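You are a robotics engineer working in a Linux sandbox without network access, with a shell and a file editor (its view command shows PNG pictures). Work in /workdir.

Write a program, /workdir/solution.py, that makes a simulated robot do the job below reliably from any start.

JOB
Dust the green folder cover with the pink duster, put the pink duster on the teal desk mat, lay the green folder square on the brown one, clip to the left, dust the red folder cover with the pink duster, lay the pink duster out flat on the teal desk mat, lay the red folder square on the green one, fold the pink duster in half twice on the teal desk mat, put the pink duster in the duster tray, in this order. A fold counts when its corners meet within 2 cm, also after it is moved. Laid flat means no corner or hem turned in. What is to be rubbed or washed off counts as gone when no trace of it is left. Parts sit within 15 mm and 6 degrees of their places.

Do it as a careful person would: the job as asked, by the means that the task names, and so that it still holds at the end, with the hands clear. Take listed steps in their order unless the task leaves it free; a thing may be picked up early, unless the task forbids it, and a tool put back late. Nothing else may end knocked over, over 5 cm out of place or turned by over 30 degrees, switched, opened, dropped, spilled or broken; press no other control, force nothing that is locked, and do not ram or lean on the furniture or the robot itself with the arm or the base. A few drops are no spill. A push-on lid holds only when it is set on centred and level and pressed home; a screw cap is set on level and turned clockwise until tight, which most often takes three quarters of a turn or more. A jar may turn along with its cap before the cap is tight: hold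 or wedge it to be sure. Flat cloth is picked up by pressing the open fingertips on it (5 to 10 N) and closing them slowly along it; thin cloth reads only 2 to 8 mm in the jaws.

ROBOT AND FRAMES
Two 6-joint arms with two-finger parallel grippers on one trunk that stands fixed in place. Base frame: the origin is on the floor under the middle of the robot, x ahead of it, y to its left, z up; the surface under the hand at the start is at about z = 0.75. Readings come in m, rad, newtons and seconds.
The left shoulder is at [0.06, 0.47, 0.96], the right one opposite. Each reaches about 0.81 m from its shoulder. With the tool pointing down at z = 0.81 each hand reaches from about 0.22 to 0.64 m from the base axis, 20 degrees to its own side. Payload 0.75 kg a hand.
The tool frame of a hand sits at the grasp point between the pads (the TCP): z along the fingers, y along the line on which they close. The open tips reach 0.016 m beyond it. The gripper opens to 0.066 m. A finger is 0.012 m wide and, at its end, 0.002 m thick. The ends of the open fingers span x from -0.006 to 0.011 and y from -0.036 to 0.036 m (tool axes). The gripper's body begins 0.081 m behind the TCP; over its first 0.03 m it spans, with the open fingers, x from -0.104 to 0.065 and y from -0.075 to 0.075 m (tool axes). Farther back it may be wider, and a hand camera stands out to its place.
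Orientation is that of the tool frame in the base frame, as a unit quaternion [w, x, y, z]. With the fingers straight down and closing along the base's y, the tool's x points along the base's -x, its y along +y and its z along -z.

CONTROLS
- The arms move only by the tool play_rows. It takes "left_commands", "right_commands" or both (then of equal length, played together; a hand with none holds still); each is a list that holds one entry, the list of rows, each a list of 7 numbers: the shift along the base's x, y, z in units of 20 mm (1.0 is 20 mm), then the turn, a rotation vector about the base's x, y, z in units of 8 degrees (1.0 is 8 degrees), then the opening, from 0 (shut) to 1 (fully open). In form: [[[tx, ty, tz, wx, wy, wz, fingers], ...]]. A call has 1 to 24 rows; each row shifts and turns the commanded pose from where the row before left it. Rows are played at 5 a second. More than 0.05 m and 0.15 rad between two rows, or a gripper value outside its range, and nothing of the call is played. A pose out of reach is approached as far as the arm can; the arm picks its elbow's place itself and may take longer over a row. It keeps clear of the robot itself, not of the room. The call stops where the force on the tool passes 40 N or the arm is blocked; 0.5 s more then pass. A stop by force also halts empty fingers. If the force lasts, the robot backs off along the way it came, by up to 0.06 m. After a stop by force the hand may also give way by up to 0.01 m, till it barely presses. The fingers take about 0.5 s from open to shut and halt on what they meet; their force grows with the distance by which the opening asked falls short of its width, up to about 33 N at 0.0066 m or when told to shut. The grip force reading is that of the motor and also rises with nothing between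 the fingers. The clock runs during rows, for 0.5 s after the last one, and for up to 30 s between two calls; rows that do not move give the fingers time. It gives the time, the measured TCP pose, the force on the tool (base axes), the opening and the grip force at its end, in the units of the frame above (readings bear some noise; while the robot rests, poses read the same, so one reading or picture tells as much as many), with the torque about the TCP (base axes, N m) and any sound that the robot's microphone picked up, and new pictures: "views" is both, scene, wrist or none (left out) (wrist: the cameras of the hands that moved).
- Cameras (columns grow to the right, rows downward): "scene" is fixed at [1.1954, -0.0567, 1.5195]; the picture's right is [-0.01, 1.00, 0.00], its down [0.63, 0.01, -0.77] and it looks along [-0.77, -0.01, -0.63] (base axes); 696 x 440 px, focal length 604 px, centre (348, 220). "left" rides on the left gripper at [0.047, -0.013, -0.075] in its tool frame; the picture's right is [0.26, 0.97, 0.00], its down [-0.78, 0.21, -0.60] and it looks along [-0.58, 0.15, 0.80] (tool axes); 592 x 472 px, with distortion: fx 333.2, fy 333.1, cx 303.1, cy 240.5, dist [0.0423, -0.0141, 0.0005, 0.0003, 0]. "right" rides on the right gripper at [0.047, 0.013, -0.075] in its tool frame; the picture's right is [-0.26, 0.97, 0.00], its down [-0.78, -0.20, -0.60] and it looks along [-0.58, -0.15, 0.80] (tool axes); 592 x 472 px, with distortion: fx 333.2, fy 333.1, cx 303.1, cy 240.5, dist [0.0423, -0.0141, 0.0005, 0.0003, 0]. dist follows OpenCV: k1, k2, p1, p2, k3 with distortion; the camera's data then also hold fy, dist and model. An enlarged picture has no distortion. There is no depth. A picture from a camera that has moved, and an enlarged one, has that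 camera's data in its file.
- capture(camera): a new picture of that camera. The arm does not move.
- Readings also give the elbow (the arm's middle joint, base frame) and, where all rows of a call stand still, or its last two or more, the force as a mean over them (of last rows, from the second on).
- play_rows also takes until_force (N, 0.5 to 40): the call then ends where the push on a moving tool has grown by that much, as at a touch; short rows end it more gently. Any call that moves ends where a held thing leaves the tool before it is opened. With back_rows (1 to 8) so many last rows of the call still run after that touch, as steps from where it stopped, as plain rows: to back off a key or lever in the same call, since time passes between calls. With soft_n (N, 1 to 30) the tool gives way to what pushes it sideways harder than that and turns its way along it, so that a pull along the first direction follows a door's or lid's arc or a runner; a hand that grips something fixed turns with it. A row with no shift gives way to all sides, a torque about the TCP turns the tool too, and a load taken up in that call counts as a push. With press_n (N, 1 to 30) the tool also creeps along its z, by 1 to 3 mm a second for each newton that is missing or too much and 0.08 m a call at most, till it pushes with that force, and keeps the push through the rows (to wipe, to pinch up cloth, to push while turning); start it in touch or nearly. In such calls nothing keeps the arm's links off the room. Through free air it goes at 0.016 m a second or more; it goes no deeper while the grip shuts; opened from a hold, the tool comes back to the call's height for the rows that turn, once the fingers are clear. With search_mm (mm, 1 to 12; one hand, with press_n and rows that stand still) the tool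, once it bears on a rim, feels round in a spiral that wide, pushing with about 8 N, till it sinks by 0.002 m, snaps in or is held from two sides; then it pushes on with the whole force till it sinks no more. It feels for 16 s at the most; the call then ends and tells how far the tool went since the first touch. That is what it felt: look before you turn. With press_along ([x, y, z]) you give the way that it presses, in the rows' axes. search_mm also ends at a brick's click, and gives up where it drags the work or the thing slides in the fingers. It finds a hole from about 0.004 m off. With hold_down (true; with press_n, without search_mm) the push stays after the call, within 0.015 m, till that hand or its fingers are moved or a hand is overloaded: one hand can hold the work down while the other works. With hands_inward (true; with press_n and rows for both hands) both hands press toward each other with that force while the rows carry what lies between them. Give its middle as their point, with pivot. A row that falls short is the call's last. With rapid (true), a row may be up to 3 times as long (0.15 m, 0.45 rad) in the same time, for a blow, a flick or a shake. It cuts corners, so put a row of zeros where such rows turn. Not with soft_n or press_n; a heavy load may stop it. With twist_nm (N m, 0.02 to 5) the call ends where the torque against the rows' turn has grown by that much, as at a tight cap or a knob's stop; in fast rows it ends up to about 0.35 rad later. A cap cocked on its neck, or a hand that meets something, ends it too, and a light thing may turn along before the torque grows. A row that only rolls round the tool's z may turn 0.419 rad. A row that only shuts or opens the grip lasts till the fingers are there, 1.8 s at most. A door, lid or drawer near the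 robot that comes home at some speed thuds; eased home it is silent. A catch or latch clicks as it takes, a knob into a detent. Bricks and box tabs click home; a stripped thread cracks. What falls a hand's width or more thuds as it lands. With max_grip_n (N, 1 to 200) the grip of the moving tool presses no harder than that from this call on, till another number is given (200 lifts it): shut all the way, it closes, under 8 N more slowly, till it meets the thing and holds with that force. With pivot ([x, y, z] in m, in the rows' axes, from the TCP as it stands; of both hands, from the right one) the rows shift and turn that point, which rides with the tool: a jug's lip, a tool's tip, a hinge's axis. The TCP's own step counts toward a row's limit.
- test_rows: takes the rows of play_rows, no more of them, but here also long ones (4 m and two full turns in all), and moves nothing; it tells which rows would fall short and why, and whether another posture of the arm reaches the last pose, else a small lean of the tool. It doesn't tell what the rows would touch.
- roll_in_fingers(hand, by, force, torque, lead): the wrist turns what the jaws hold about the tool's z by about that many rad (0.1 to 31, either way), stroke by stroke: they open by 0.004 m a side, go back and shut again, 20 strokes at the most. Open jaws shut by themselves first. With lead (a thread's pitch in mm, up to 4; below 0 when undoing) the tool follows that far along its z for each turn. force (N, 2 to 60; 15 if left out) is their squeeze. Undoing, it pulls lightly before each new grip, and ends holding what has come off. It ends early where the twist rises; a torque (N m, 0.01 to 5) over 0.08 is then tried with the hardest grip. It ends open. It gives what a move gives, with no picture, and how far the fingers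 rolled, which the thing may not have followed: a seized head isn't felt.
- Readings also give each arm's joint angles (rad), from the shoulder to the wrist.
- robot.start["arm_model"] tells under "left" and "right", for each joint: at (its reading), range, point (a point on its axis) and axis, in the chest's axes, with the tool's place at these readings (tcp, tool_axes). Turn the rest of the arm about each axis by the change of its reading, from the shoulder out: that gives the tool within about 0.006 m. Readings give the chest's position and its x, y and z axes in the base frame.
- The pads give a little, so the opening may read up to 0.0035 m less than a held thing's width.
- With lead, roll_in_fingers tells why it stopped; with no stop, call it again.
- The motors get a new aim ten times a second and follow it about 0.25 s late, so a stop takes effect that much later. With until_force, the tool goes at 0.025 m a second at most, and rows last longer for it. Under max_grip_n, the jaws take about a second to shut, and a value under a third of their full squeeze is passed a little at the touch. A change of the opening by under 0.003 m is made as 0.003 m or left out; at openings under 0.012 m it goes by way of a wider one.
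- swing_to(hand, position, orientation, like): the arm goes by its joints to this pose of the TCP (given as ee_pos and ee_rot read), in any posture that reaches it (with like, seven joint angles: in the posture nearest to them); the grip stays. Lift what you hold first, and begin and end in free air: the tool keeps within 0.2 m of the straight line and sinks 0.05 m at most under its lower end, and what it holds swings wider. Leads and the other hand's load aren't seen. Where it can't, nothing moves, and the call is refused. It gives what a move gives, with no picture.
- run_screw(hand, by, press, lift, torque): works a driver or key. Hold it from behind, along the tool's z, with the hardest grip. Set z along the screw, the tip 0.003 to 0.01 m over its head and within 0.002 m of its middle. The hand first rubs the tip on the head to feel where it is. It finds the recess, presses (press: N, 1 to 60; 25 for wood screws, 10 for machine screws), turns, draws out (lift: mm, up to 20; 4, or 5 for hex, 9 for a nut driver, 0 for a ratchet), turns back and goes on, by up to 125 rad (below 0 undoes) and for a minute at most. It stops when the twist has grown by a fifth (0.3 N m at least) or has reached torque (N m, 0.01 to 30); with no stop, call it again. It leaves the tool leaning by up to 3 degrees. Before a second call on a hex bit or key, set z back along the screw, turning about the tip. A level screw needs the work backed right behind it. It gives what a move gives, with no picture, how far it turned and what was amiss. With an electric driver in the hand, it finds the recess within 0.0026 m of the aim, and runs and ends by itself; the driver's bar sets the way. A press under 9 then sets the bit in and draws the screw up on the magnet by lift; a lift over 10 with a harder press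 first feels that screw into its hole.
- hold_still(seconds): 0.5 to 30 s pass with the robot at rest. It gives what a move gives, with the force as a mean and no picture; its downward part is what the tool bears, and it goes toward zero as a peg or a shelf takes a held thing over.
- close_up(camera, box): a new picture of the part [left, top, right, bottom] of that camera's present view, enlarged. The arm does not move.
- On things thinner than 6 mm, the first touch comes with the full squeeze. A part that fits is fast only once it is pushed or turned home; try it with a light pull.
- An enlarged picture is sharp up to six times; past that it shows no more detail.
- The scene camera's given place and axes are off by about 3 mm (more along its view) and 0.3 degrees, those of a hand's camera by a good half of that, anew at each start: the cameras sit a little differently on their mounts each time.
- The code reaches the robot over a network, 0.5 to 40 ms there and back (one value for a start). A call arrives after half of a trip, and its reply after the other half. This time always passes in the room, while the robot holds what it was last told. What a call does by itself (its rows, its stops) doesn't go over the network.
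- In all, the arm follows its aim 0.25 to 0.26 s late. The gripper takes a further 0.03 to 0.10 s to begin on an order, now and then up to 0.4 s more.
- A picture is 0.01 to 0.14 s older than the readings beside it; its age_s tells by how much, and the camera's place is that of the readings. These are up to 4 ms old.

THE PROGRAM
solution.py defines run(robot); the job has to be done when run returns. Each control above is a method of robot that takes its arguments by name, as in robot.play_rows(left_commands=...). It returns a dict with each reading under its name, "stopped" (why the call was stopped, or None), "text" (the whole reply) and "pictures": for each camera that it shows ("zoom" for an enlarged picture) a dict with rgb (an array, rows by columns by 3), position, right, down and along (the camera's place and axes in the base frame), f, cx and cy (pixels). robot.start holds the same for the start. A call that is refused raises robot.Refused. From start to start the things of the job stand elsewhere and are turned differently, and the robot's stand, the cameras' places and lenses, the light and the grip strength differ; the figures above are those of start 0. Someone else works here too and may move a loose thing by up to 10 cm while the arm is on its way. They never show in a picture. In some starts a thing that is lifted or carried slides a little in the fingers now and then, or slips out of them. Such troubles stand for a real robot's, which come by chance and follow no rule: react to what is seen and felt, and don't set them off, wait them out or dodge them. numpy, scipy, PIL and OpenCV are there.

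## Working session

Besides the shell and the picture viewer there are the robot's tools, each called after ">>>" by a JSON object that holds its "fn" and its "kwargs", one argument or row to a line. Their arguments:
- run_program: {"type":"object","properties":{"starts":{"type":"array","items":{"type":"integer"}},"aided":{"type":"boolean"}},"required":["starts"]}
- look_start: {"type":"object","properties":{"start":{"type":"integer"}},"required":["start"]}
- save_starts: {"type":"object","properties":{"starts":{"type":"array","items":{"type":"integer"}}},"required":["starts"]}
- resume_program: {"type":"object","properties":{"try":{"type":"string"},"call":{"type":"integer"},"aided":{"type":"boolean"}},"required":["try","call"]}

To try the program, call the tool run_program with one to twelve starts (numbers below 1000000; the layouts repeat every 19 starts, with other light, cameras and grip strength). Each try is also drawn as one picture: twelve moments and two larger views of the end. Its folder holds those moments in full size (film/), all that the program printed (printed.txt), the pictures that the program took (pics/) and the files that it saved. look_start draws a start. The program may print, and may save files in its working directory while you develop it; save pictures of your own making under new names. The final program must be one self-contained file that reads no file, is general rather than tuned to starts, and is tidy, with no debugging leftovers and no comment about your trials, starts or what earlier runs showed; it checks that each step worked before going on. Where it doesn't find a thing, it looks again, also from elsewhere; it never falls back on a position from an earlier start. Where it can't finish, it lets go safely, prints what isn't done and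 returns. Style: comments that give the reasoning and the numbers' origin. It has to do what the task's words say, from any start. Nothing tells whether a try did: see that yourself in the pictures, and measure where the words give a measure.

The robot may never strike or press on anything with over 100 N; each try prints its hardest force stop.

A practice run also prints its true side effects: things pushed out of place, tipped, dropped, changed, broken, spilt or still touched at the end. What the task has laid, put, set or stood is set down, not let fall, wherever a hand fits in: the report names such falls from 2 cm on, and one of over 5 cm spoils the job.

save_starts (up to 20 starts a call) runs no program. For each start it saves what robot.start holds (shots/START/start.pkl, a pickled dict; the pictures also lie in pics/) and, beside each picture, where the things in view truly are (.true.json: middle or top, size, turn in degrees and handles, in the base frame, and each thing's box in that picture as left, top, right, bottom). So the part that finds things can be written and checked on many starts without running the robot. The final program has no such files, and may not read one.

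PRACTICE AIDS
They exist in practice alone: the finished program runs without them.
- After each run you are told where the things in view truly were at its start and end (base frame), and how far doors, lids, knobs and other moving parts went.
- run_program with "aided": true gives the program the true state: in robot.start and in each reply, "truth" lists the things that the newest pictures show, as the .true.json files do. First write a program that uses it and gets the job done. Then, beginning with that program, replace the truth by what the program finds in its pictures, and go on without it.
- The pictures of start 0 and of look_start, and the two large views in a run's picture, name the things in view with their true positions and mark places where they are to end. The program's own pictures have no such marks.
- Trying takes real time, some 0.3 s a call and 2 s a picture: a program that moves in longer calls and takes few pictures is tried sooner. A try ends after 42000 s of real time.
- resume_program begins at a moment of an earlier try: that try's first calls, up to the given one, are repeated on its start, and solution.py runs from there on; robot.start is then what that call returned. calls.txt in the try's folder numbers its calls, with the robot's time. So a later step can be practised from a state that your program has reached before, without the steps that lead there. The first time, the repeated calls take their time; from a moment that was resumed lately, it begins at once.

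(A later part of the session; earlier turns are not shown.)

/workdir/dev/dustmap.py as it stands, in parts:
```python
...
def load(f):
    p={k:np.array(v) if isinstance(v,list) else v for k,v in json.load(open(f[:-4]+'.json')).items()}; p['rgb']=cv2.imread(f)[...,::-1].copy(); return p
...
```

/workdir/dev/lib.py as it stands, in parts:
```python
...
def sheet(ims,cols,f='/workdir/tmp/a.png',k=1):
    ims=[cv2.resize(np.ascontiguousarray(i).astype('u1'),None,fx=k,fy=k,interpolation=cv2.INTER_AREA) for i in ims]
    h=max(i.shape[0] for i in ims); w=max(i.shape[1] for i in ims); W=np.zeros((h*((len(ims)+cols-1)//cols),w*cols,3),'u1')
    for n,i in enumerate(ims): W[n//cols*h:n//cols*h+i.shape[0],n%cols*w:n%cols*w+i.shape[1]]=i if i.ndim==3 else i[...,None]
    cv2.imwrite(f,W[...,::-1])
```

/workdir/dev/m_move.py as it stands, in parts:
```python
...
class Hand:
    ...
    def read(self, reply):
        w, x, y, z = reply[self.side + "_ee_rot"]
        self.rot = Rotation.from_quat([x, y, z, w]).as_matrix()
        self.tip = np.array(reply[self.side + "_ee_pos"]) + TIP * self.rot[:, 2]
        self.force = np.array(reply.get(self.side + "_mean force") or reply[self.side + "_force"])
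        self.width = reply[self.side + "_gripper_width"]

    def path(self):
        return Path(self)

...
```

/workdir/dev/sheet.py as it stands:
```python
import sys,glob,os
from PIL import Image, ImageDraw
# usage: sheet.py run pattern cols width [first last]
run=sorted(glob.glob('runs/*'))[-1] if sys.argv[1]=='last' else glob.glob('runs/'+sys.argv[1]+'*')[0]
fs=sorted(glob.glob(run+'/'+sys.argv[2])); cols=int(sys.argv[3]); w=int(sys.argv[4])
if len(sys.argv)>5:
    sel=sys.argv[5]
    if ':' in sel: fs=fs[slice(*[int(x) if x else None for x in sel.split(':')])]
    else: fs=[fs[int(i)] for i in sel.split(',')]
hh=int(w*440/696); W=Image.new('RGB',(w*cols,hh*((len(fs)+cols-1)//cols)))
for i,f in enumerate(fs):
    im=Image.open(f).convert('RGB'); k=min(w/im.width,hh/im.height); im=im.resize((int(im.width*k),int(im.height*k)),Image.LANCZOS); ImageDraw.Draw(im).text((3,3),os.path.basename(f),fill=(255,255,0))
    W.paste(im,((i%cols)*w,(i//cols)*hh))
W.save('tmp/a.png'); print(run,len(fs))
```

View /workdir/tmp/a.png

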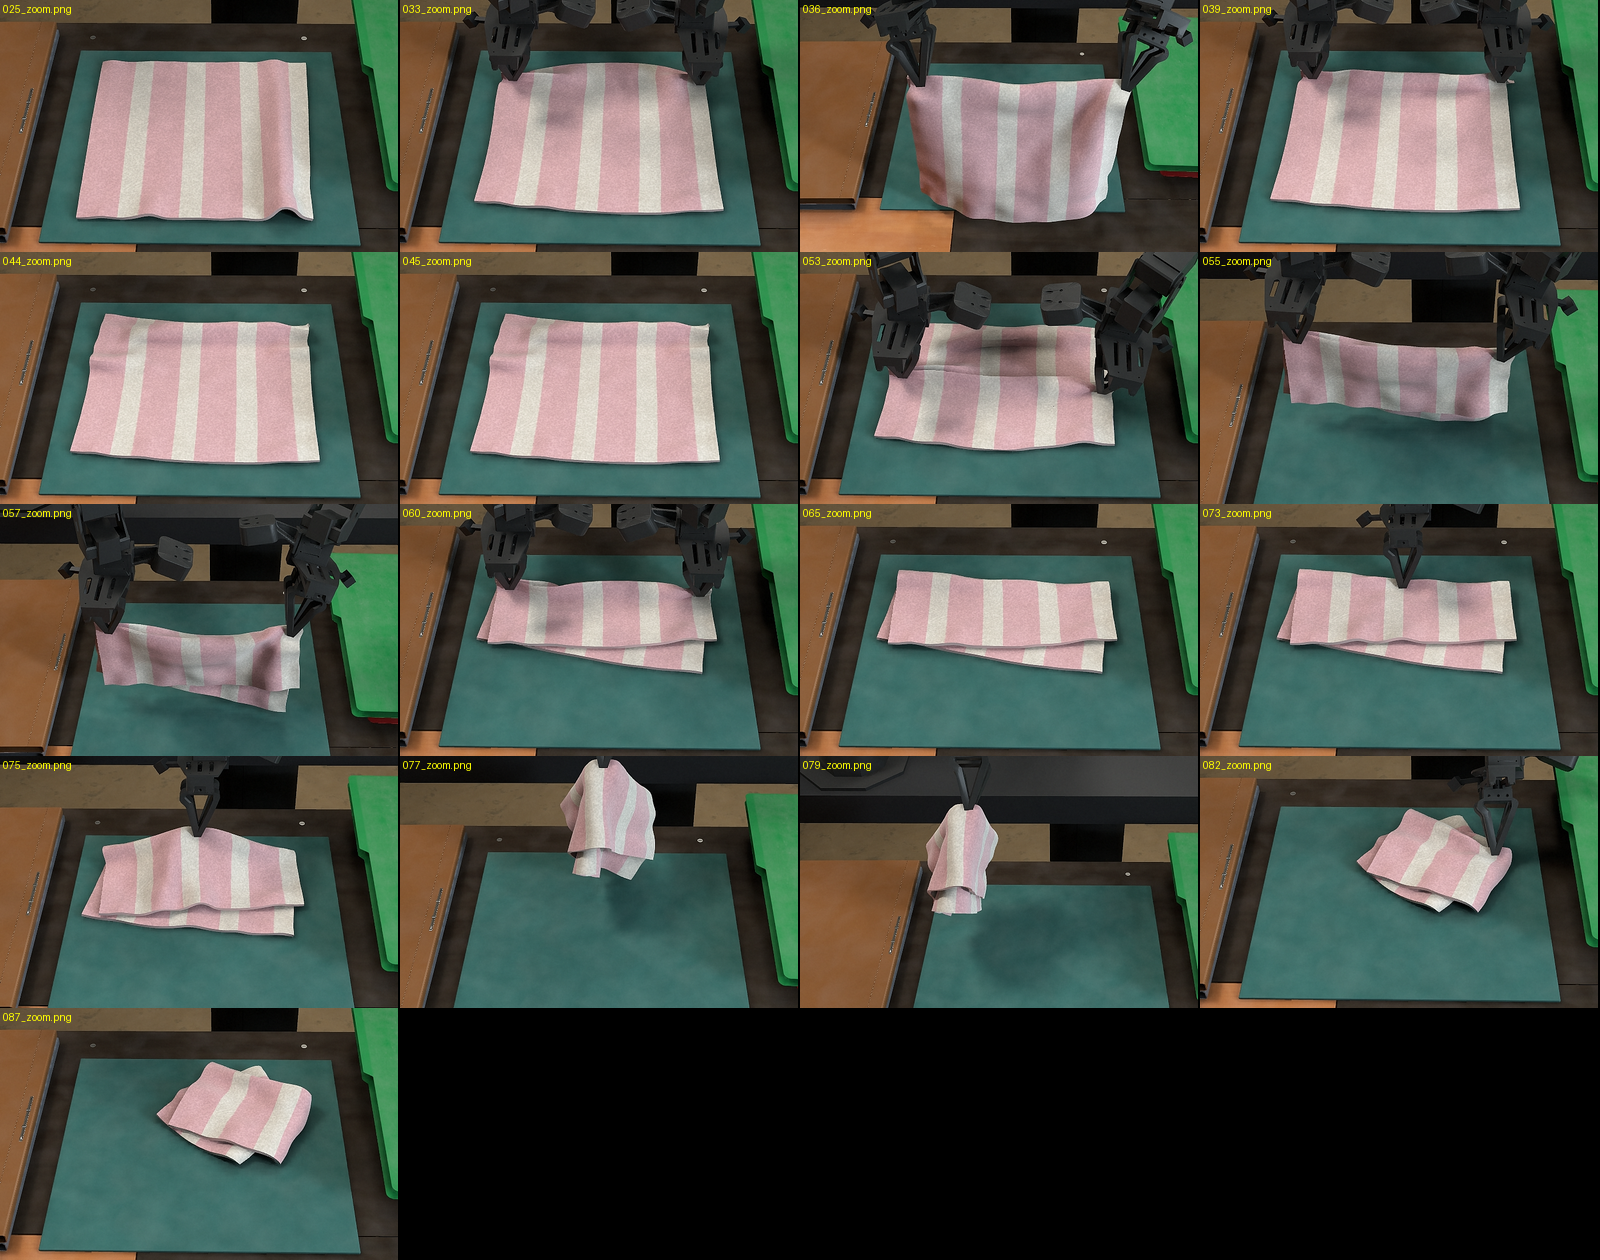

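```bash
cd /workdir; python -c "import mujoco" 2>&1; which gcc g++ cc clang; python -c "import numba" 2>&1; nproc; cat dev/t5.py; python - <<'E'
import json
d=json.load(open('shots/0/pics/000_scene.true.json'))
for t in d['things']:
    if 'duster' in t['name']: print(t)
print({k:v for k,v in d.items() if k!='things'})
E
```

```text
Traceback (most recent call last):
  File "<string>", line 1, in <module>
    import numba
ModuleNotFoundError: No module named 'numba'
2
def setup(robot):
    global L,R,G,C,RB,oc
    RB=robot
    L,R=Hand(robot,LEFT),Hand(robot,RIGHT)
    d=truth(robot.start,'pink duster'); g=truth(robot.start,'green folder')
    G=np.array(g['centre']); G[2]=.813; oc=np.array(d['own_corners']); C=np.array(d['centre'])
    return KEYS[(int(round(G[0]*1000)),int(round(G[1]*1000)))]
def cloth(tag,c=None,r=.26):
    t=[t for t in zoom(RB,C if c is None else c,r)['truth'] if t['name']=='pink duster']
    if not t: note('##',tag,'not seen'); return None
    t=t[0]; o=np.array(t['own_corners']); note('##',tag,str(mm(o)).replace(', ',' '),t['lies_open'],t['top_z'])
    return o
def park():
    play(L.path().to(vec(.3,.4,1.02),DOWN),R.path().to(vec(.3,-.4,1.02),DOWN))
def descend(targets,**o):
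    play(*[h.path().to(t+.07*Z,r,w).to(t+.025*Z,r,step=.025) for h,t,r,w in targets],**o)
    for h,t,r,w in targets: h.aim=h.tip-.003*Z
    play(*[h.path().to(t-.001*Z,r,step=.012) for h,t,r,w in targets],**o)
def pinch(targets,press=5):
    descend(targets,views='wrist')
    hs=[t[0] for t in targets]
    play(*[h.path().to(rows=4).to(grip=0) for h in hs],press_n=press)
    play(*[h.path().by(.02*Z,step=.01) for h in hs],views='wrist')
    return all(h.width>.002 for h in hs)
def both(*way,step=.035,**o):
    a,b=L.path(),R.path()
    for w in way: in_step((a,w[0],w[2] if len(w)>2 else None),(b,w[1],w[3] if len(w)>2 else None),step=step)
    return play(a,b,**o)
def near_pinch(oc,w,d,s,press):
    left=unit((oc[0]-oc[1])*vec(1,1,0)); ahead=np.cross(left,Z); yaw=np.degrees(np.arctan2(ahead[1],ahead[0]))
    A=oc[0]+ahead*(d-w/2)-left*s; B=oc[1]+ahead*(d-w/2)+left*s; A[2]=B[2]=.759
    RA=within_reach(LEFT,A+.03*Z,pointing(yaw-90),ahead); RBb=within_reach(RIGHT,B+.03*Z,pointing(yaw+90),ahead)
    return pinch([(L,A,RA,w),(R,B,RBb,w)],press),A,B
RL,RR=pointing(-90),pointing(90)
def release(hs,w):
    play(*[h.path().to(grip=w) for h in hs]); play(*[h.path().by(.07*Z,step=.02) for h in hs])
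def full(w,d,s,press,drag,hrel,pk):
    park()
    ok,A,B=near_pinch(oc,w,d,s,press); cloth('pinch')
    if not ok: return 'pinch0'
    span=.297-2*s
    A=vec(C[0]-.145+d,C[1]+span/2,.759); B=vec(A[0],C[1]-span/2,.759); n=.27-d
    f=lambda x,z:(A+vec(x,0,z),B+vec(x,0,z),RL,RR)
    both(f(.08,n+.04),f(n-.02+drag,n+.04)); cloth('hang',C+.12*Z,.35)
    both(f(n-.02+drag,n+.015),f(n-.05+drag*.6,n-.03),f(n-.09,n-.06),step=.025); cloth('land',C+.1*Z,.35)
    both(f(.03,.015),f(0,0),step=.025); cloth('laid')
    release([L,R],w+.01); park(); o=cloth('flat')
    # fold 1
    ok,A,B=near_pinch(o,w,d,s,press); cloth('pinch1')
    if not ok: return 'pinch1'
    A=vec(C[0]-.15,C[1]+span/2,.759); B=vec(A[0],C[1]-span/2,.759)
    both(f(.02,.06),f(0.02,.14),step=.025); o=cloth('drag')
    def tgt(o):
        a=o[3]+vec(-d,-s,0); b=o[2]+vec(-d,s,0); a[2]=b[2]=.759; return a,b
    a,b=tgt(o)
    both((a+vec(-.04,0,.11),b+vec(-.04,0,.11),RL,RR),(a+vec(0,0,.07),b+vec(0,0,.07),RL,RR),(a+vec(0,0,.035),b+vec(0,0,.035),RL,RR),step=.02); o=cloth('over')
    a,b=tgt(o)
    both((a+hrel*Z-(L.tip-L.aim),b+hrel*Z-(R.tip-R.aim)),step=.012,views='wrist'); cloth('down')
    release([L,R],w+.01); park(); o=cloth('fold1')
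    note('## gaps1',mm(o[0]-o[3]),mm(o[1]-o[2]))
    # fold 2
    far=(o[1]+o[2])/2; farl=(o[0]+o[3])/2
    P=vec(far[0]-.06,far[1]+d-w/2,.761); Q=vec(farl[0]-.06,farl[1]-d,.765)
    ok=pinch([(R,P,DOWN,w)],press); cloth('pinch2')
    if not ok: return 'pinch2'
    n=Q[1]-P[1]
    play(R.path().to(P+vec(0,.15*n,.07),DOWN,step=.025).to(P+vec(0,.5*n,.115),DOWN,step=.025)); cloth('mid2')
    play(R.path().to(Q+vec(0,-.15*n,.08),DOWN,step=.025).to(Q+.05*Z,DOWN,step=.02).to(Q+.03*Z,DOWN,step=.02)); o=cloth('over2')
    farl=(o[0]+o[3])/2; Q=vec(farl[0]-.06,farl[1]-d,.765)
    R.to(Q+hrel*Z-(R.tip-R.aim),step=.012,views='wrist'); cloth('down2')
    release([R],w+.01); park(); o=cloth('fold2')
    gap=lambda o:max(np.linalg.norm(a-b) for a in o for b in o)
    note('## gaps2',mm(o-o.mean(0)),mm(gap(o))); g2=gap(o)
    m=o.mean(0)
    P=vec(m[0]-pk[0],o[:,1].min()-pk[2]+pk[1]/2,.763)
    Rl=within_reach(LEFT,P+.03*Z,DOWN,Y)
    if wrist_distance(LEFT,P,Rl)>.592: Rl=DOWN
    ok=pinch([(L,P,Rl,pk[1])],press+2); cloth('pinch3')
    if not ok: return 'pinch3'
    play(L.path().to(P+vec(0,-.04,.1),step=.025).to(P+vec(0,-.04,.22),step=.03)); cloth('hang3',C+.1*Z,.3)
    T=G+vec(.0,.05,.01)
    play(L.path().to(T+vec(0,-.12,.16),DOWN).to(T+vec(0,-.09,.09),step=.02).to(T,step=.02)); cloth('laid3',G,.2)
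    release([L],pk[1]+.01); park(); o=cloth('end',G,.2)
    note('## gaps3',mm(o-o.mean(0)),mm(gap(o)))
    return mm([g2,gap(o)])
def wipe_test(w,d,s):
    park(); zoom(RB,G,.24)
    ok,A,B=near_pinch(oc,w,d,s,5)
    if not ok: return 'pinch0'
    both((A+vec(.05,0,.28),B+vec(.05,0,.28)))
    off=vec(-.05,-.19,.09); Rb=pointing(90,40,60)
    loops=[[(.15,.06),(-.15,.06),(-.15,-.08),(.15,-.08),(.15,.06),(.15,-.01),(-.15,-.01)],
           [(.17,.085),(-.17,.085),(-.17,-.11),(.17,-.11),(.17,.085),(-.17,.085),(-.17,-.11),(.17,-.11),(.17,.085)],
           [(.17,.04),(-.17,.04),(-.17,-.01),(.17,-.01),(.17,-.06),(-.17,-.06)]]
    Gp=Pose(*G,np.radians(truth(RB.start,'green folder')['yaw']+90))
    for loop in loops:
        pts=[Gp.at(u,v) for u,v in loop]
        both((pts[0]+.2*Z,pts[0]+off+.12*Z,RL,Rb),(pts[0]+.03*Z,pts[0]+off,RL,Rb),step=.045)
        both((pts[0]-(L.tip-L.aim)*Z-.004*Z,pts[0]+off,RL,Rb),step=.015); dz=L.aim[2]-G[2]
        for p in pts[1:]:
            if both((p+dz*Z,p+off,RL,Rb)): return 'stop'
        r=zoom(RB,G,.3); note('##',truth(r,'green folder')['centre'])
        both((L.aim+.24*Z,R.aim+.15*Z),(A+vec(0,-.03,.3),B+vec(0,-.03,.3),RL,RR),step=.045)
        zoom(RB,G,.24)
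def run(robot):
    s=setup(robot)
    V={0:(.045,.035,.018,5,.04,.004,(.05,.055,.045)),
       1:(.035,.025,.018,5,.04,.004,(.05,.045,.035)),
       2:(.055,.04,.018,5,.04,.004,(.03,.06,.045)),
       3:(.04,.045,.018,5,.04,.004,(.065,.066,.05)),
       4:(.03,.02,.015,5,.06,.004,(.05,.04,.03)),
       5:(.045,.035,.012,3,.08,.010,(.03,.055,.04)),
       6:(.045,.03,.025,7,.06,.0,(.05,.066,.04)),
       10:(.045,.035,.018,5,.02,.004,(.05,.055,.045)),
       13:(.045,.035,.018,5,.02,.004,(.05,.055,.045)),
       8:(.05,.03,.018,5,.04,.010,(.03,.05,.035))}
    print(full(*V[s]) if s in V else wipe_test(*{7:(.045,.035,.018),15:(.05,.05,.03)}[s]))
{'name': 'pink duster', 'centre': [0.499, -0.087, 0.759], 'corners': [[0.633, -0.233, 0.757], [0.633, 0.045, 0.757], [0.365, 0.058, 0.758], [0.364, -0.234, 0.757]], 'top_z': 0.778, 'own_corners': [[0.365, 0.058, 0.758], [0.364, -0.234, 0.757], [0.633, -0.233, 0.757], [0.633, 0.045, 0.757]], 'lies_open': 0.99, 'box': [241, 256, 425, 381]}
{'time_s': 0.0}which: no gcc in (/usr/local/sbin:/usr/local/bin:/usr/sbin:/usr/bin:/sbin:/bin)
which: no g++ in (/usr/local/sbin:/usr/local/bin:/usr/sbin:/usr/bin:/sbin:/bin)
which: no cc in (/usr/local/sbin:/usr/local/bin:/usr/sbin:/usr/bin:/sbin:/bin)
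which: no clang in (/usr/local/sbin:/usr/local/bin:/usr/sbin:/usr/bin:/sbin:/bin)
```

```bash
cd /workdir; for s in 0 1 2 3 4 5 6 7 8 10 13 15; do echo == $s; ls runs/007_start$s/pics/*zoom.png | wc -l; grep -h '##' runs/007_start$s/printed.txt runs/007_start$s/trace.txt 2>/dev/null | cut -c1-120 | tail -12; done | head -150
```

```text
== 0
16
## drag [[365 58 879] [362 -233 886] [525 -250 757] [542 44 758]] 0.69 0.902
## over [[503 39 785] [485 -243 792] [525 -250 757] [542 44 758]] 0.45 0.808
## down [[507 39 765] [491 -241 774] [525 -250 757] [543 43 757]] 0.46 0.791
## fold1 [[506 38 769] [464 -249 771] [523 -253 757] [543 43 757]] 0.46 0.786
## gaps1 [-37, -5, 12] [-59, 4, 14]
## pinch2 [[501 35 770] [454 -251 778] [518 -256 757] [540 42 757]] 0.44 0.79
## mid2 [[502 35 771] [457 -140 893] [423 -157 772] [540 41 757]] 0.31 0.893
## over2 [[508 39 770] [487 36 773] [441 -94 778] [540 41 757]] 0.22 0.823
## down2 [[509 39 769] [487 36 771] [442 -93 778] [540 41 757]] 0.22 0.824
## fold2 [[508 39 769] [488 34 775] [440 -112 774] [540 41 757]] 0.23 0.813
## gaps2 [[14, 38, 0], [-6, 34, 6], [-54, -112, 5], [46, 40, -12]] 184
## pinch3 [[508 38 770] [491 34 773] [443 -130 756] [541 41 757]] 0.25 0.808
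== 1
1
## pinch [[361 59 757] [359 -226 764] [592 -246 757] [623 44 757]] 0.97 0.776
== 2
19
## gaps1 [-25, -8, 30] [-31, -2, 16]
## pinch2 [[500 2 768] [460 -291 760] [447 -269 757] [488 22 759]] 0.48 0.797
## mid2 [[499 1 767] [375 -184 824] [380 -181 781] [488 21 759]] 0.34 0.894
## over2 [[499 1 763] [429 -85 799] [417 -105 792] [488 21 759]] 0.26 0.817
## down2 [[500 1 764] [439 -78 804] [431 -108 794] [488 21 759]] 0.26 0.81
## fold2 [[494 -5 762] [559 -22 757] [554 -66 761] [487 21 760]] 0.33 0.796
## gaps2 [[-29, 13, 2], [36, -4, -3], [31, -48, 1], [-36, 39, 0]] 110
## pinch3 [[497 -8 762] [560 -26 757] [560 -79 758] [488 20 759]] 0.33 0.793
## hang3 [[510 -72 762] [564 -104 763] [559 -138 929] [497 -49 758]] 0.19 0.946
## laid3 [[471 27 760] [431 139 798] [513 287 821] [486 96 781]] 0.3 0.846
## end [[477 31 769] [433 148 784] [517 288 818] [499 99 764]] 0.29 0.852
## gaps3 [[-5, -110, -15], [-49, 7, 0], [35, 146, 34], [17, -42, -20]] 265
== 3
1
## pinch [[302 0 757] [313 -280 757] [569 -282 757] [569 0 757]] 0.96 0.776
== 4
1
## pinch [[293 -41 756] [296 -334 772] [548 -337 757] [559 -43 757]] 0.98 0.773
== 5
1
## pinch [[344 8 758] [330 -286 757] [596 -285 757] [579 13 758]] 0.99 0.772
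== 6
19
## gaps1 [-39, -4, 12] [-73, 1, 12]
## pinch2 [[470 -80 769] [428 -369 787] [499 -371 757] [515 -73 757]] 0.44 0.791
## mid2 [[472 -81 769] [433 -240 889] [415 -294 795] [515 -74 757]] 0.31 0.891
## over2 [[475 -77 772] [458 -93 782] [507 -117 826] [515 -74 757]] 0.23 0.826
## down2 [[475 -77 769] [457 -91 770] [510 -109 813] [515 -74 757]] 0.23 0.813
## fold2 [[471 -79 769] [454 -96 774] [519 -119 790] [515 -74 757]] 0.24 0.8
## gaps2 [[-19, 13, -4], [-36, -4, 1], [29, -27, 17], [25, 18, -16]] 71
## pinch3 [[467 -82 770] [452 -102 768] [521 -114 788] [514 -75 757]] 0.23 0.797
## hang3 [[477 -72 768] [425 -114 879] [477 -113 947] [514 -75 757]] 0.18 0.971
## laid3 [[469 -21 757] [396 169 816] [470 236 816] [495 -30 760]] 0.35 0.846
## end [[469 -21 758] [397 154 819] [470 225 816] [495 -31 767]] 0.34 0.848
## gaps3 [[11, -103, -32], [-61, 72, 29], [12, 143, 26], [37, -113, -23]] 262
== 7
1
== 8
1
## pinch [[359 57 756] [363 -231 763] [593 -244 757] [621 51 758]] 0.95 0.774
== 10
19
## gaps1 [-50, -8, 12] [-74, -5, 16]
## pinch2 [[433 -137 769] [402 -421 794] [467 -419 758] [486 -125 758]] 0.42 0.794
## mid2 [[433 -137 769] [444 -255 825] [457 -336 850] [487 -128 758]] 0.3 0.882
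## over2 [[433 -128 771] [397 -166 766] [478 -178 787] [487 -127 758]] 0.21 0.816
## down2 [[431 -128 772] [398 -165 760] [477 -178 785] [487 -127 758]] 0.21 0.816
## fold2 [[428 -131 772] [396 -178 768] [476 -180 785] [486 -127 758]] 0.23 0.812
## gaps2 [[-19, 23, 1], [-50, -24, -3], [29, -26, 14], [39, 27, -13]] 104
## pinch3 [[425 -133 772] [398 -185 764] [464 -173 799] [486 -128 758]] 0.22 0.814
## hang3 [[437 -126 769] [397 -204 777] [413 -174 893] [486 -128 757]] 0.18 0.932
## laid3 [[437 -106 757] [279 13 821] [452 168 820] [461 -106 763]] 0.45 0.841
## end [[437 -107 757] [280 12 821] [455 167 816] [465 -106 760]] 0.45 0.843
## gaps3 [[28, -98, -31], [-129, 20, 32], [46, 176, 27], [56, -98, -28]] 281
== 13
19
## gaps1 [8, 3, 15] [19, 2, 10]
## pinch2 [[615 41 766] [595 -251 777] [579 -243 766] [601 50 760]] 0.48 0.78
## mid2 [[615 40 765] [598 -130 890] [581 -125 879] [602 49 759]] 0.3 0.89
## over2 [[615 40 764] [587 -16 820] [575 -8 804] [602 49 759]] 0.23 0.824
## down2 [[616 39 762] [586 -15 809] [575 -6 792] [602 49 757]] 0.23 0.814
## fold2 [[614 36 760] [606 93 757] [585 64 771] [601 49 757]] 0.29 0.802
## gaps2 [[13, -24, -1], [5, 32, -4], [-16, 4, 10], [0, -11, -4]] 58
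## pinch3 [[612 33 760] [594 86 757] [570 48 778] [601 48 757]] 0.26 0.797
## hang3 [[620 -18 940] [617 2 895] [589 1 947] [533 42 805]] 0.14 0.97
## laid3 [[545 244 816] [512 260 818] [533 310 821] [463 263 815]] 0.22 0.865
## end [[555 257 817] [508 257 816] [551 309 832] [459 257 815]] 0.26 0.858
## gaps3 [[37, -13, -3], [-10, -13, -4], [33, 39, 12], [-59, -13, -5]] 107
== 15
7
## [0.439, 0.225, 0.806]
## [0.519, 0.838, 0.007]
## [0.519, 0.838, 0.007]
```

```bash
cd /workdir; python dev/sheet.py 007_start0 'pics/*zoom.png' 4 420 0:16; cp tmp/a.png tmp/b.png; python dev/sheet.py 007_start13 'pics/*zoom.png' 4 420 4:16
```

```text
runs/007_start0 16
runs/007_start13 12
```

View /workdir/tmp/b.png

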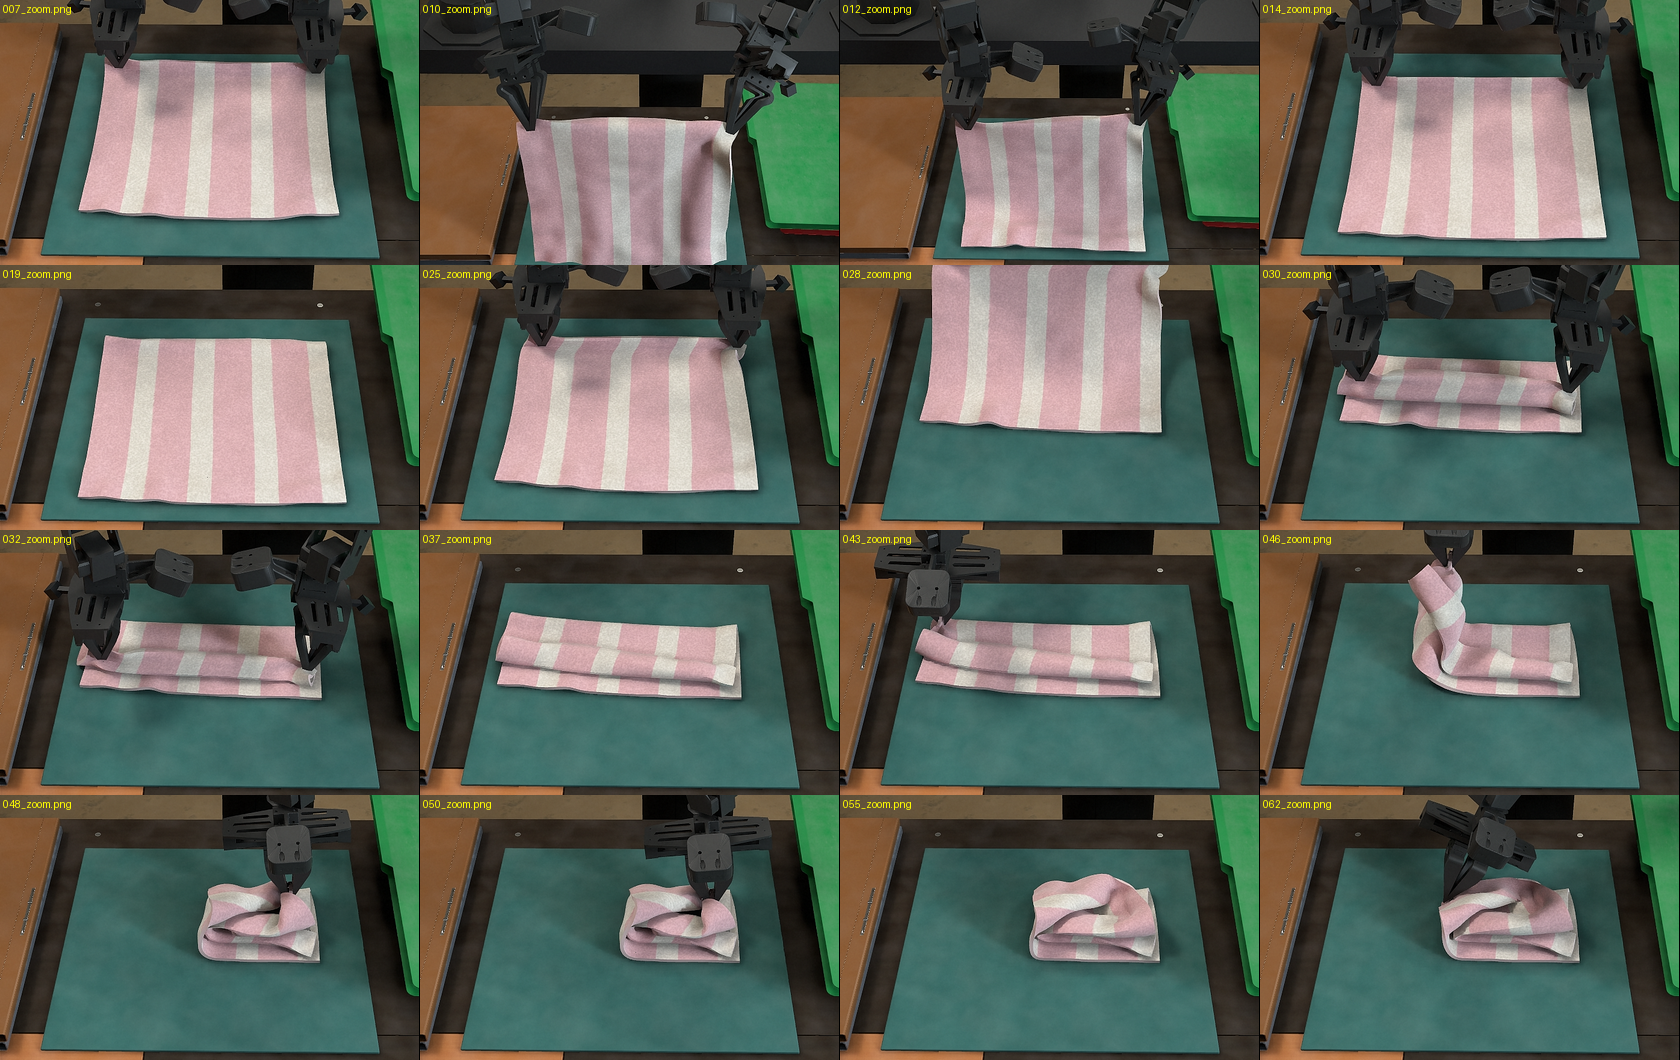

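View /workdir/tmp/a.png

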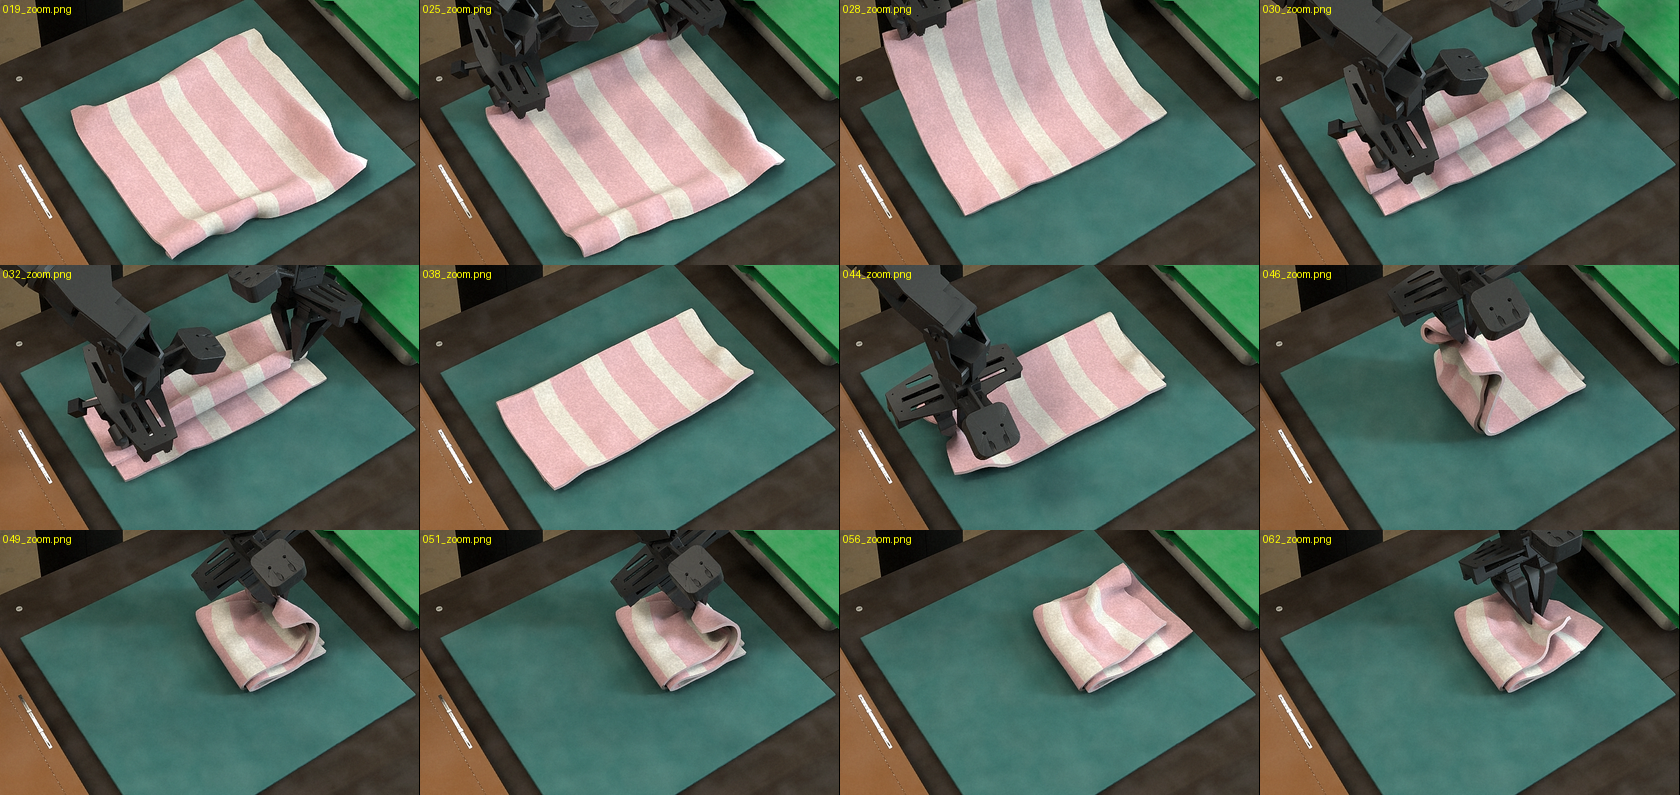

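```bash
cd /workdir
ls runs/009_start0/pics/*.png | xargs -n1 basename | tr '\n' ' '; python - <<'E'
import cv2,numpy as np,glob
fs=['runs/009_start0/pics/'+f for f in ['029_left.png','032_left.png','029_right.png','032_right.png']]
import os
print([os.path.exists(f) for f in fs])
E
```

```text
000_left.png 000_right.png 000_scene.png 003_left.png 006_left.png 009_left.png 011_left.png 015_right.png 017_right.png 020_right.png 022_right.png 025_zoom.png 026_left.png 026_right.png 027_left.png 027_right.png 029_left.png 029_right.png 030_left.png 030_right.png 033_zoom.png 036_zoom.png 039_zoom.png 044_zoom.png 045_zoom.png 046_left.png 046_right.png 047_left.png 047_right.png 049_left.png 049_right.png 050_left.png 050_right.png 053_zoom.png 055_zoom.png 057_zoom.png 060_zoom.png 065_zoom.png 066_right.png 068_right.png 069_right.png 071_right.png 073_zoom.png 075_zoom.png 077_zoom.png 079_zoom.png 082_zoom.png 087_zoom.png [True, False, True, False]
```

```bash
cd /workdir; python - <<'E'
exec(open('dev/lib.py').read())
ims=[]
for s,fs in ((0,['029_left','030_left','029_right','030_right','049_left','050_left','049_right','050_right']),(16,['029_left','030_left','029_right','030_right'])):
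    for f in fs: ims.append(cv2.imread(f'runs/009_start{s}/pics/{f}.png')[...,::-1])
sheet(ims,4,k=.72)
E
```

```text
(no output)
```

View /workdir/tmp/a.png

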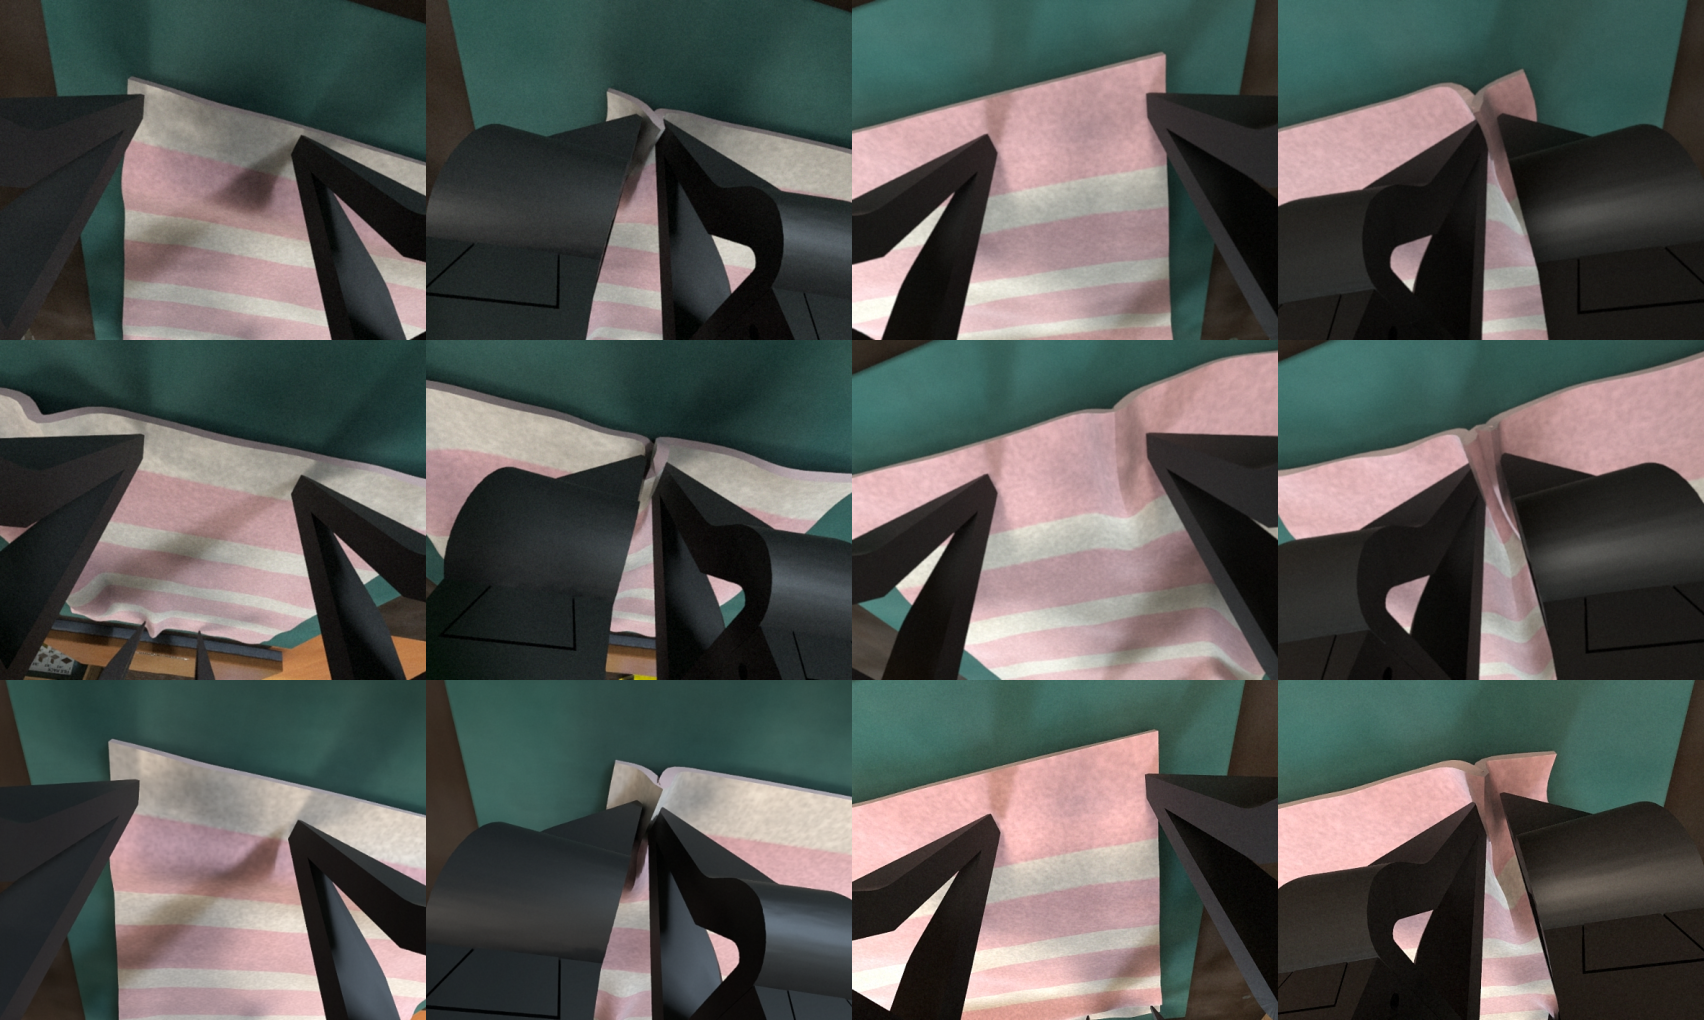

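```bash
cd /workdir; grep -h '##' runs/008_start6/trace.txt | cut -c1-130; python dev/sheet.py 008_start6 'pics/*zoom.png' 4 420 4:24
```

```text
## look [[322 -52 758] [326 -343 757] [595 -338 757] [590 -60 757]] 0.99 0.778
## widths [3.4, 0.0]
## look [[346 -59 757] [325 -343 757] [590 -341 757] [582 -42 758]] 1.0 0.77
## widths [0.0]
## look [[347 -60 758] [324 -344 757] [590 -341 757] [582 -42 758]] 1.0 0.771
## widths [7.0]
## hang0 [[637 -31 1019] [626 -289 997] [704 -301 793] [684 -10 797]] 0.26 1.028
## laid0 [[358 -47 767] [343 -322 757] [595 -329 757] [595 -32 758]] 0.96 0.781
## flat [[332 -42 757] [335 -325 757] [594 -330 757] [597 -34 758]] 0.99 0.768
## look [[332 -42 757] [335 -325 757] [594 -330 757] [597 -34 758]] 0.99 0.768
## widths [0.0, 5.2]
## look [[340 -41 757] [354 -336 757] [579 -334 757] [600 -38 759]] 0.94 0.774
## widths [7.2]
## lift1 [[465 -34 795] [448 -329 797] [459 -336 798] [474 -48 770]] 0.12 0.929
## hang1 [[522 -30 808] [513 -326 794] [527 -332 796] [534 -42 781]] 0.13 0.927
## laid1 [[433 -23 760] [453 -319 757] [466 -330 762] [477 -37 757]] 0.49 0.789
## fold1 [[433 -23 759] [453 -319 757] [464 -331 762] [478 -37 757]] 0.52 0.788
## gaps1 [-45, 14, 2] [-11, 12, -5]
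## look [[433 -23 759] [453 -319 757] [464 -331 762] [478 -37 757]] 0.52 0.788
## widths [4.0]
## look [[433 -23 759] [453 -319 759] [462 -318 763] [476 -38 757]] 0.49 0.789
## widths [4.1]
## look [[433 -23 758] [453 -319 759] [461 -312 764] [472 -49 757]] 0.48 0.788
## widths [7.4]
## pinch2 [[434 -28 758] [451 -309 760] [460 -298 764] [473 -54 757]] 0.45 0.798
## lift2 [[438 -162 801] [445 -181 802] [465 -197 825] [475 -149 828]] 0.11 0.972
## hang2 [[454 -264 791] [460 -282 791] [481 -299 815] [491 -256 817]] 0.12 0.961
## laid2 [[448 -222 757] [457 -228 764] [479 -213 764] [486 -176 760]] 0.27 0.803
## fold2 [[448 -222 757] [457 -228 764] [479 -213 762] [486 -176 759]] 0.3 0.791
## gaps2 [[-19, -12, -3], [-10, -18, 4], [12, -3, 2], [19, 34, -1]] 60
## look [[448 -222 757] [457 -228 764] [479 -213 762] [486 -176 759]] 0.3 0.791
## widths [11.3]
## pinch3 [[442 -218 757] [450 -221 765] [474 -207 765] [487 -174 760]] 0.26 0.796
## lift3 [[475 -152 880] [475 -164 887] [500 -166 918] [492 -106 906]] 0.13 1.024
## hang3 [[459 46 857] [459 32 862] [487 21 887] [492 74 888]] 0.11 1.015
## laid3 [[443 89 816] [443 85 824] [474 100 820] [492 130 821]] 0.25 0.862
## end [[443 88 816] [444 84 824] [474 100 819] [493 129 819]] 0.29 0.846
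## gaps3 [[-21, -12, -3], [-20, -16, 5], [10, 0, 0], [29, 29, 0]] 67
runs/008_start6 20
```

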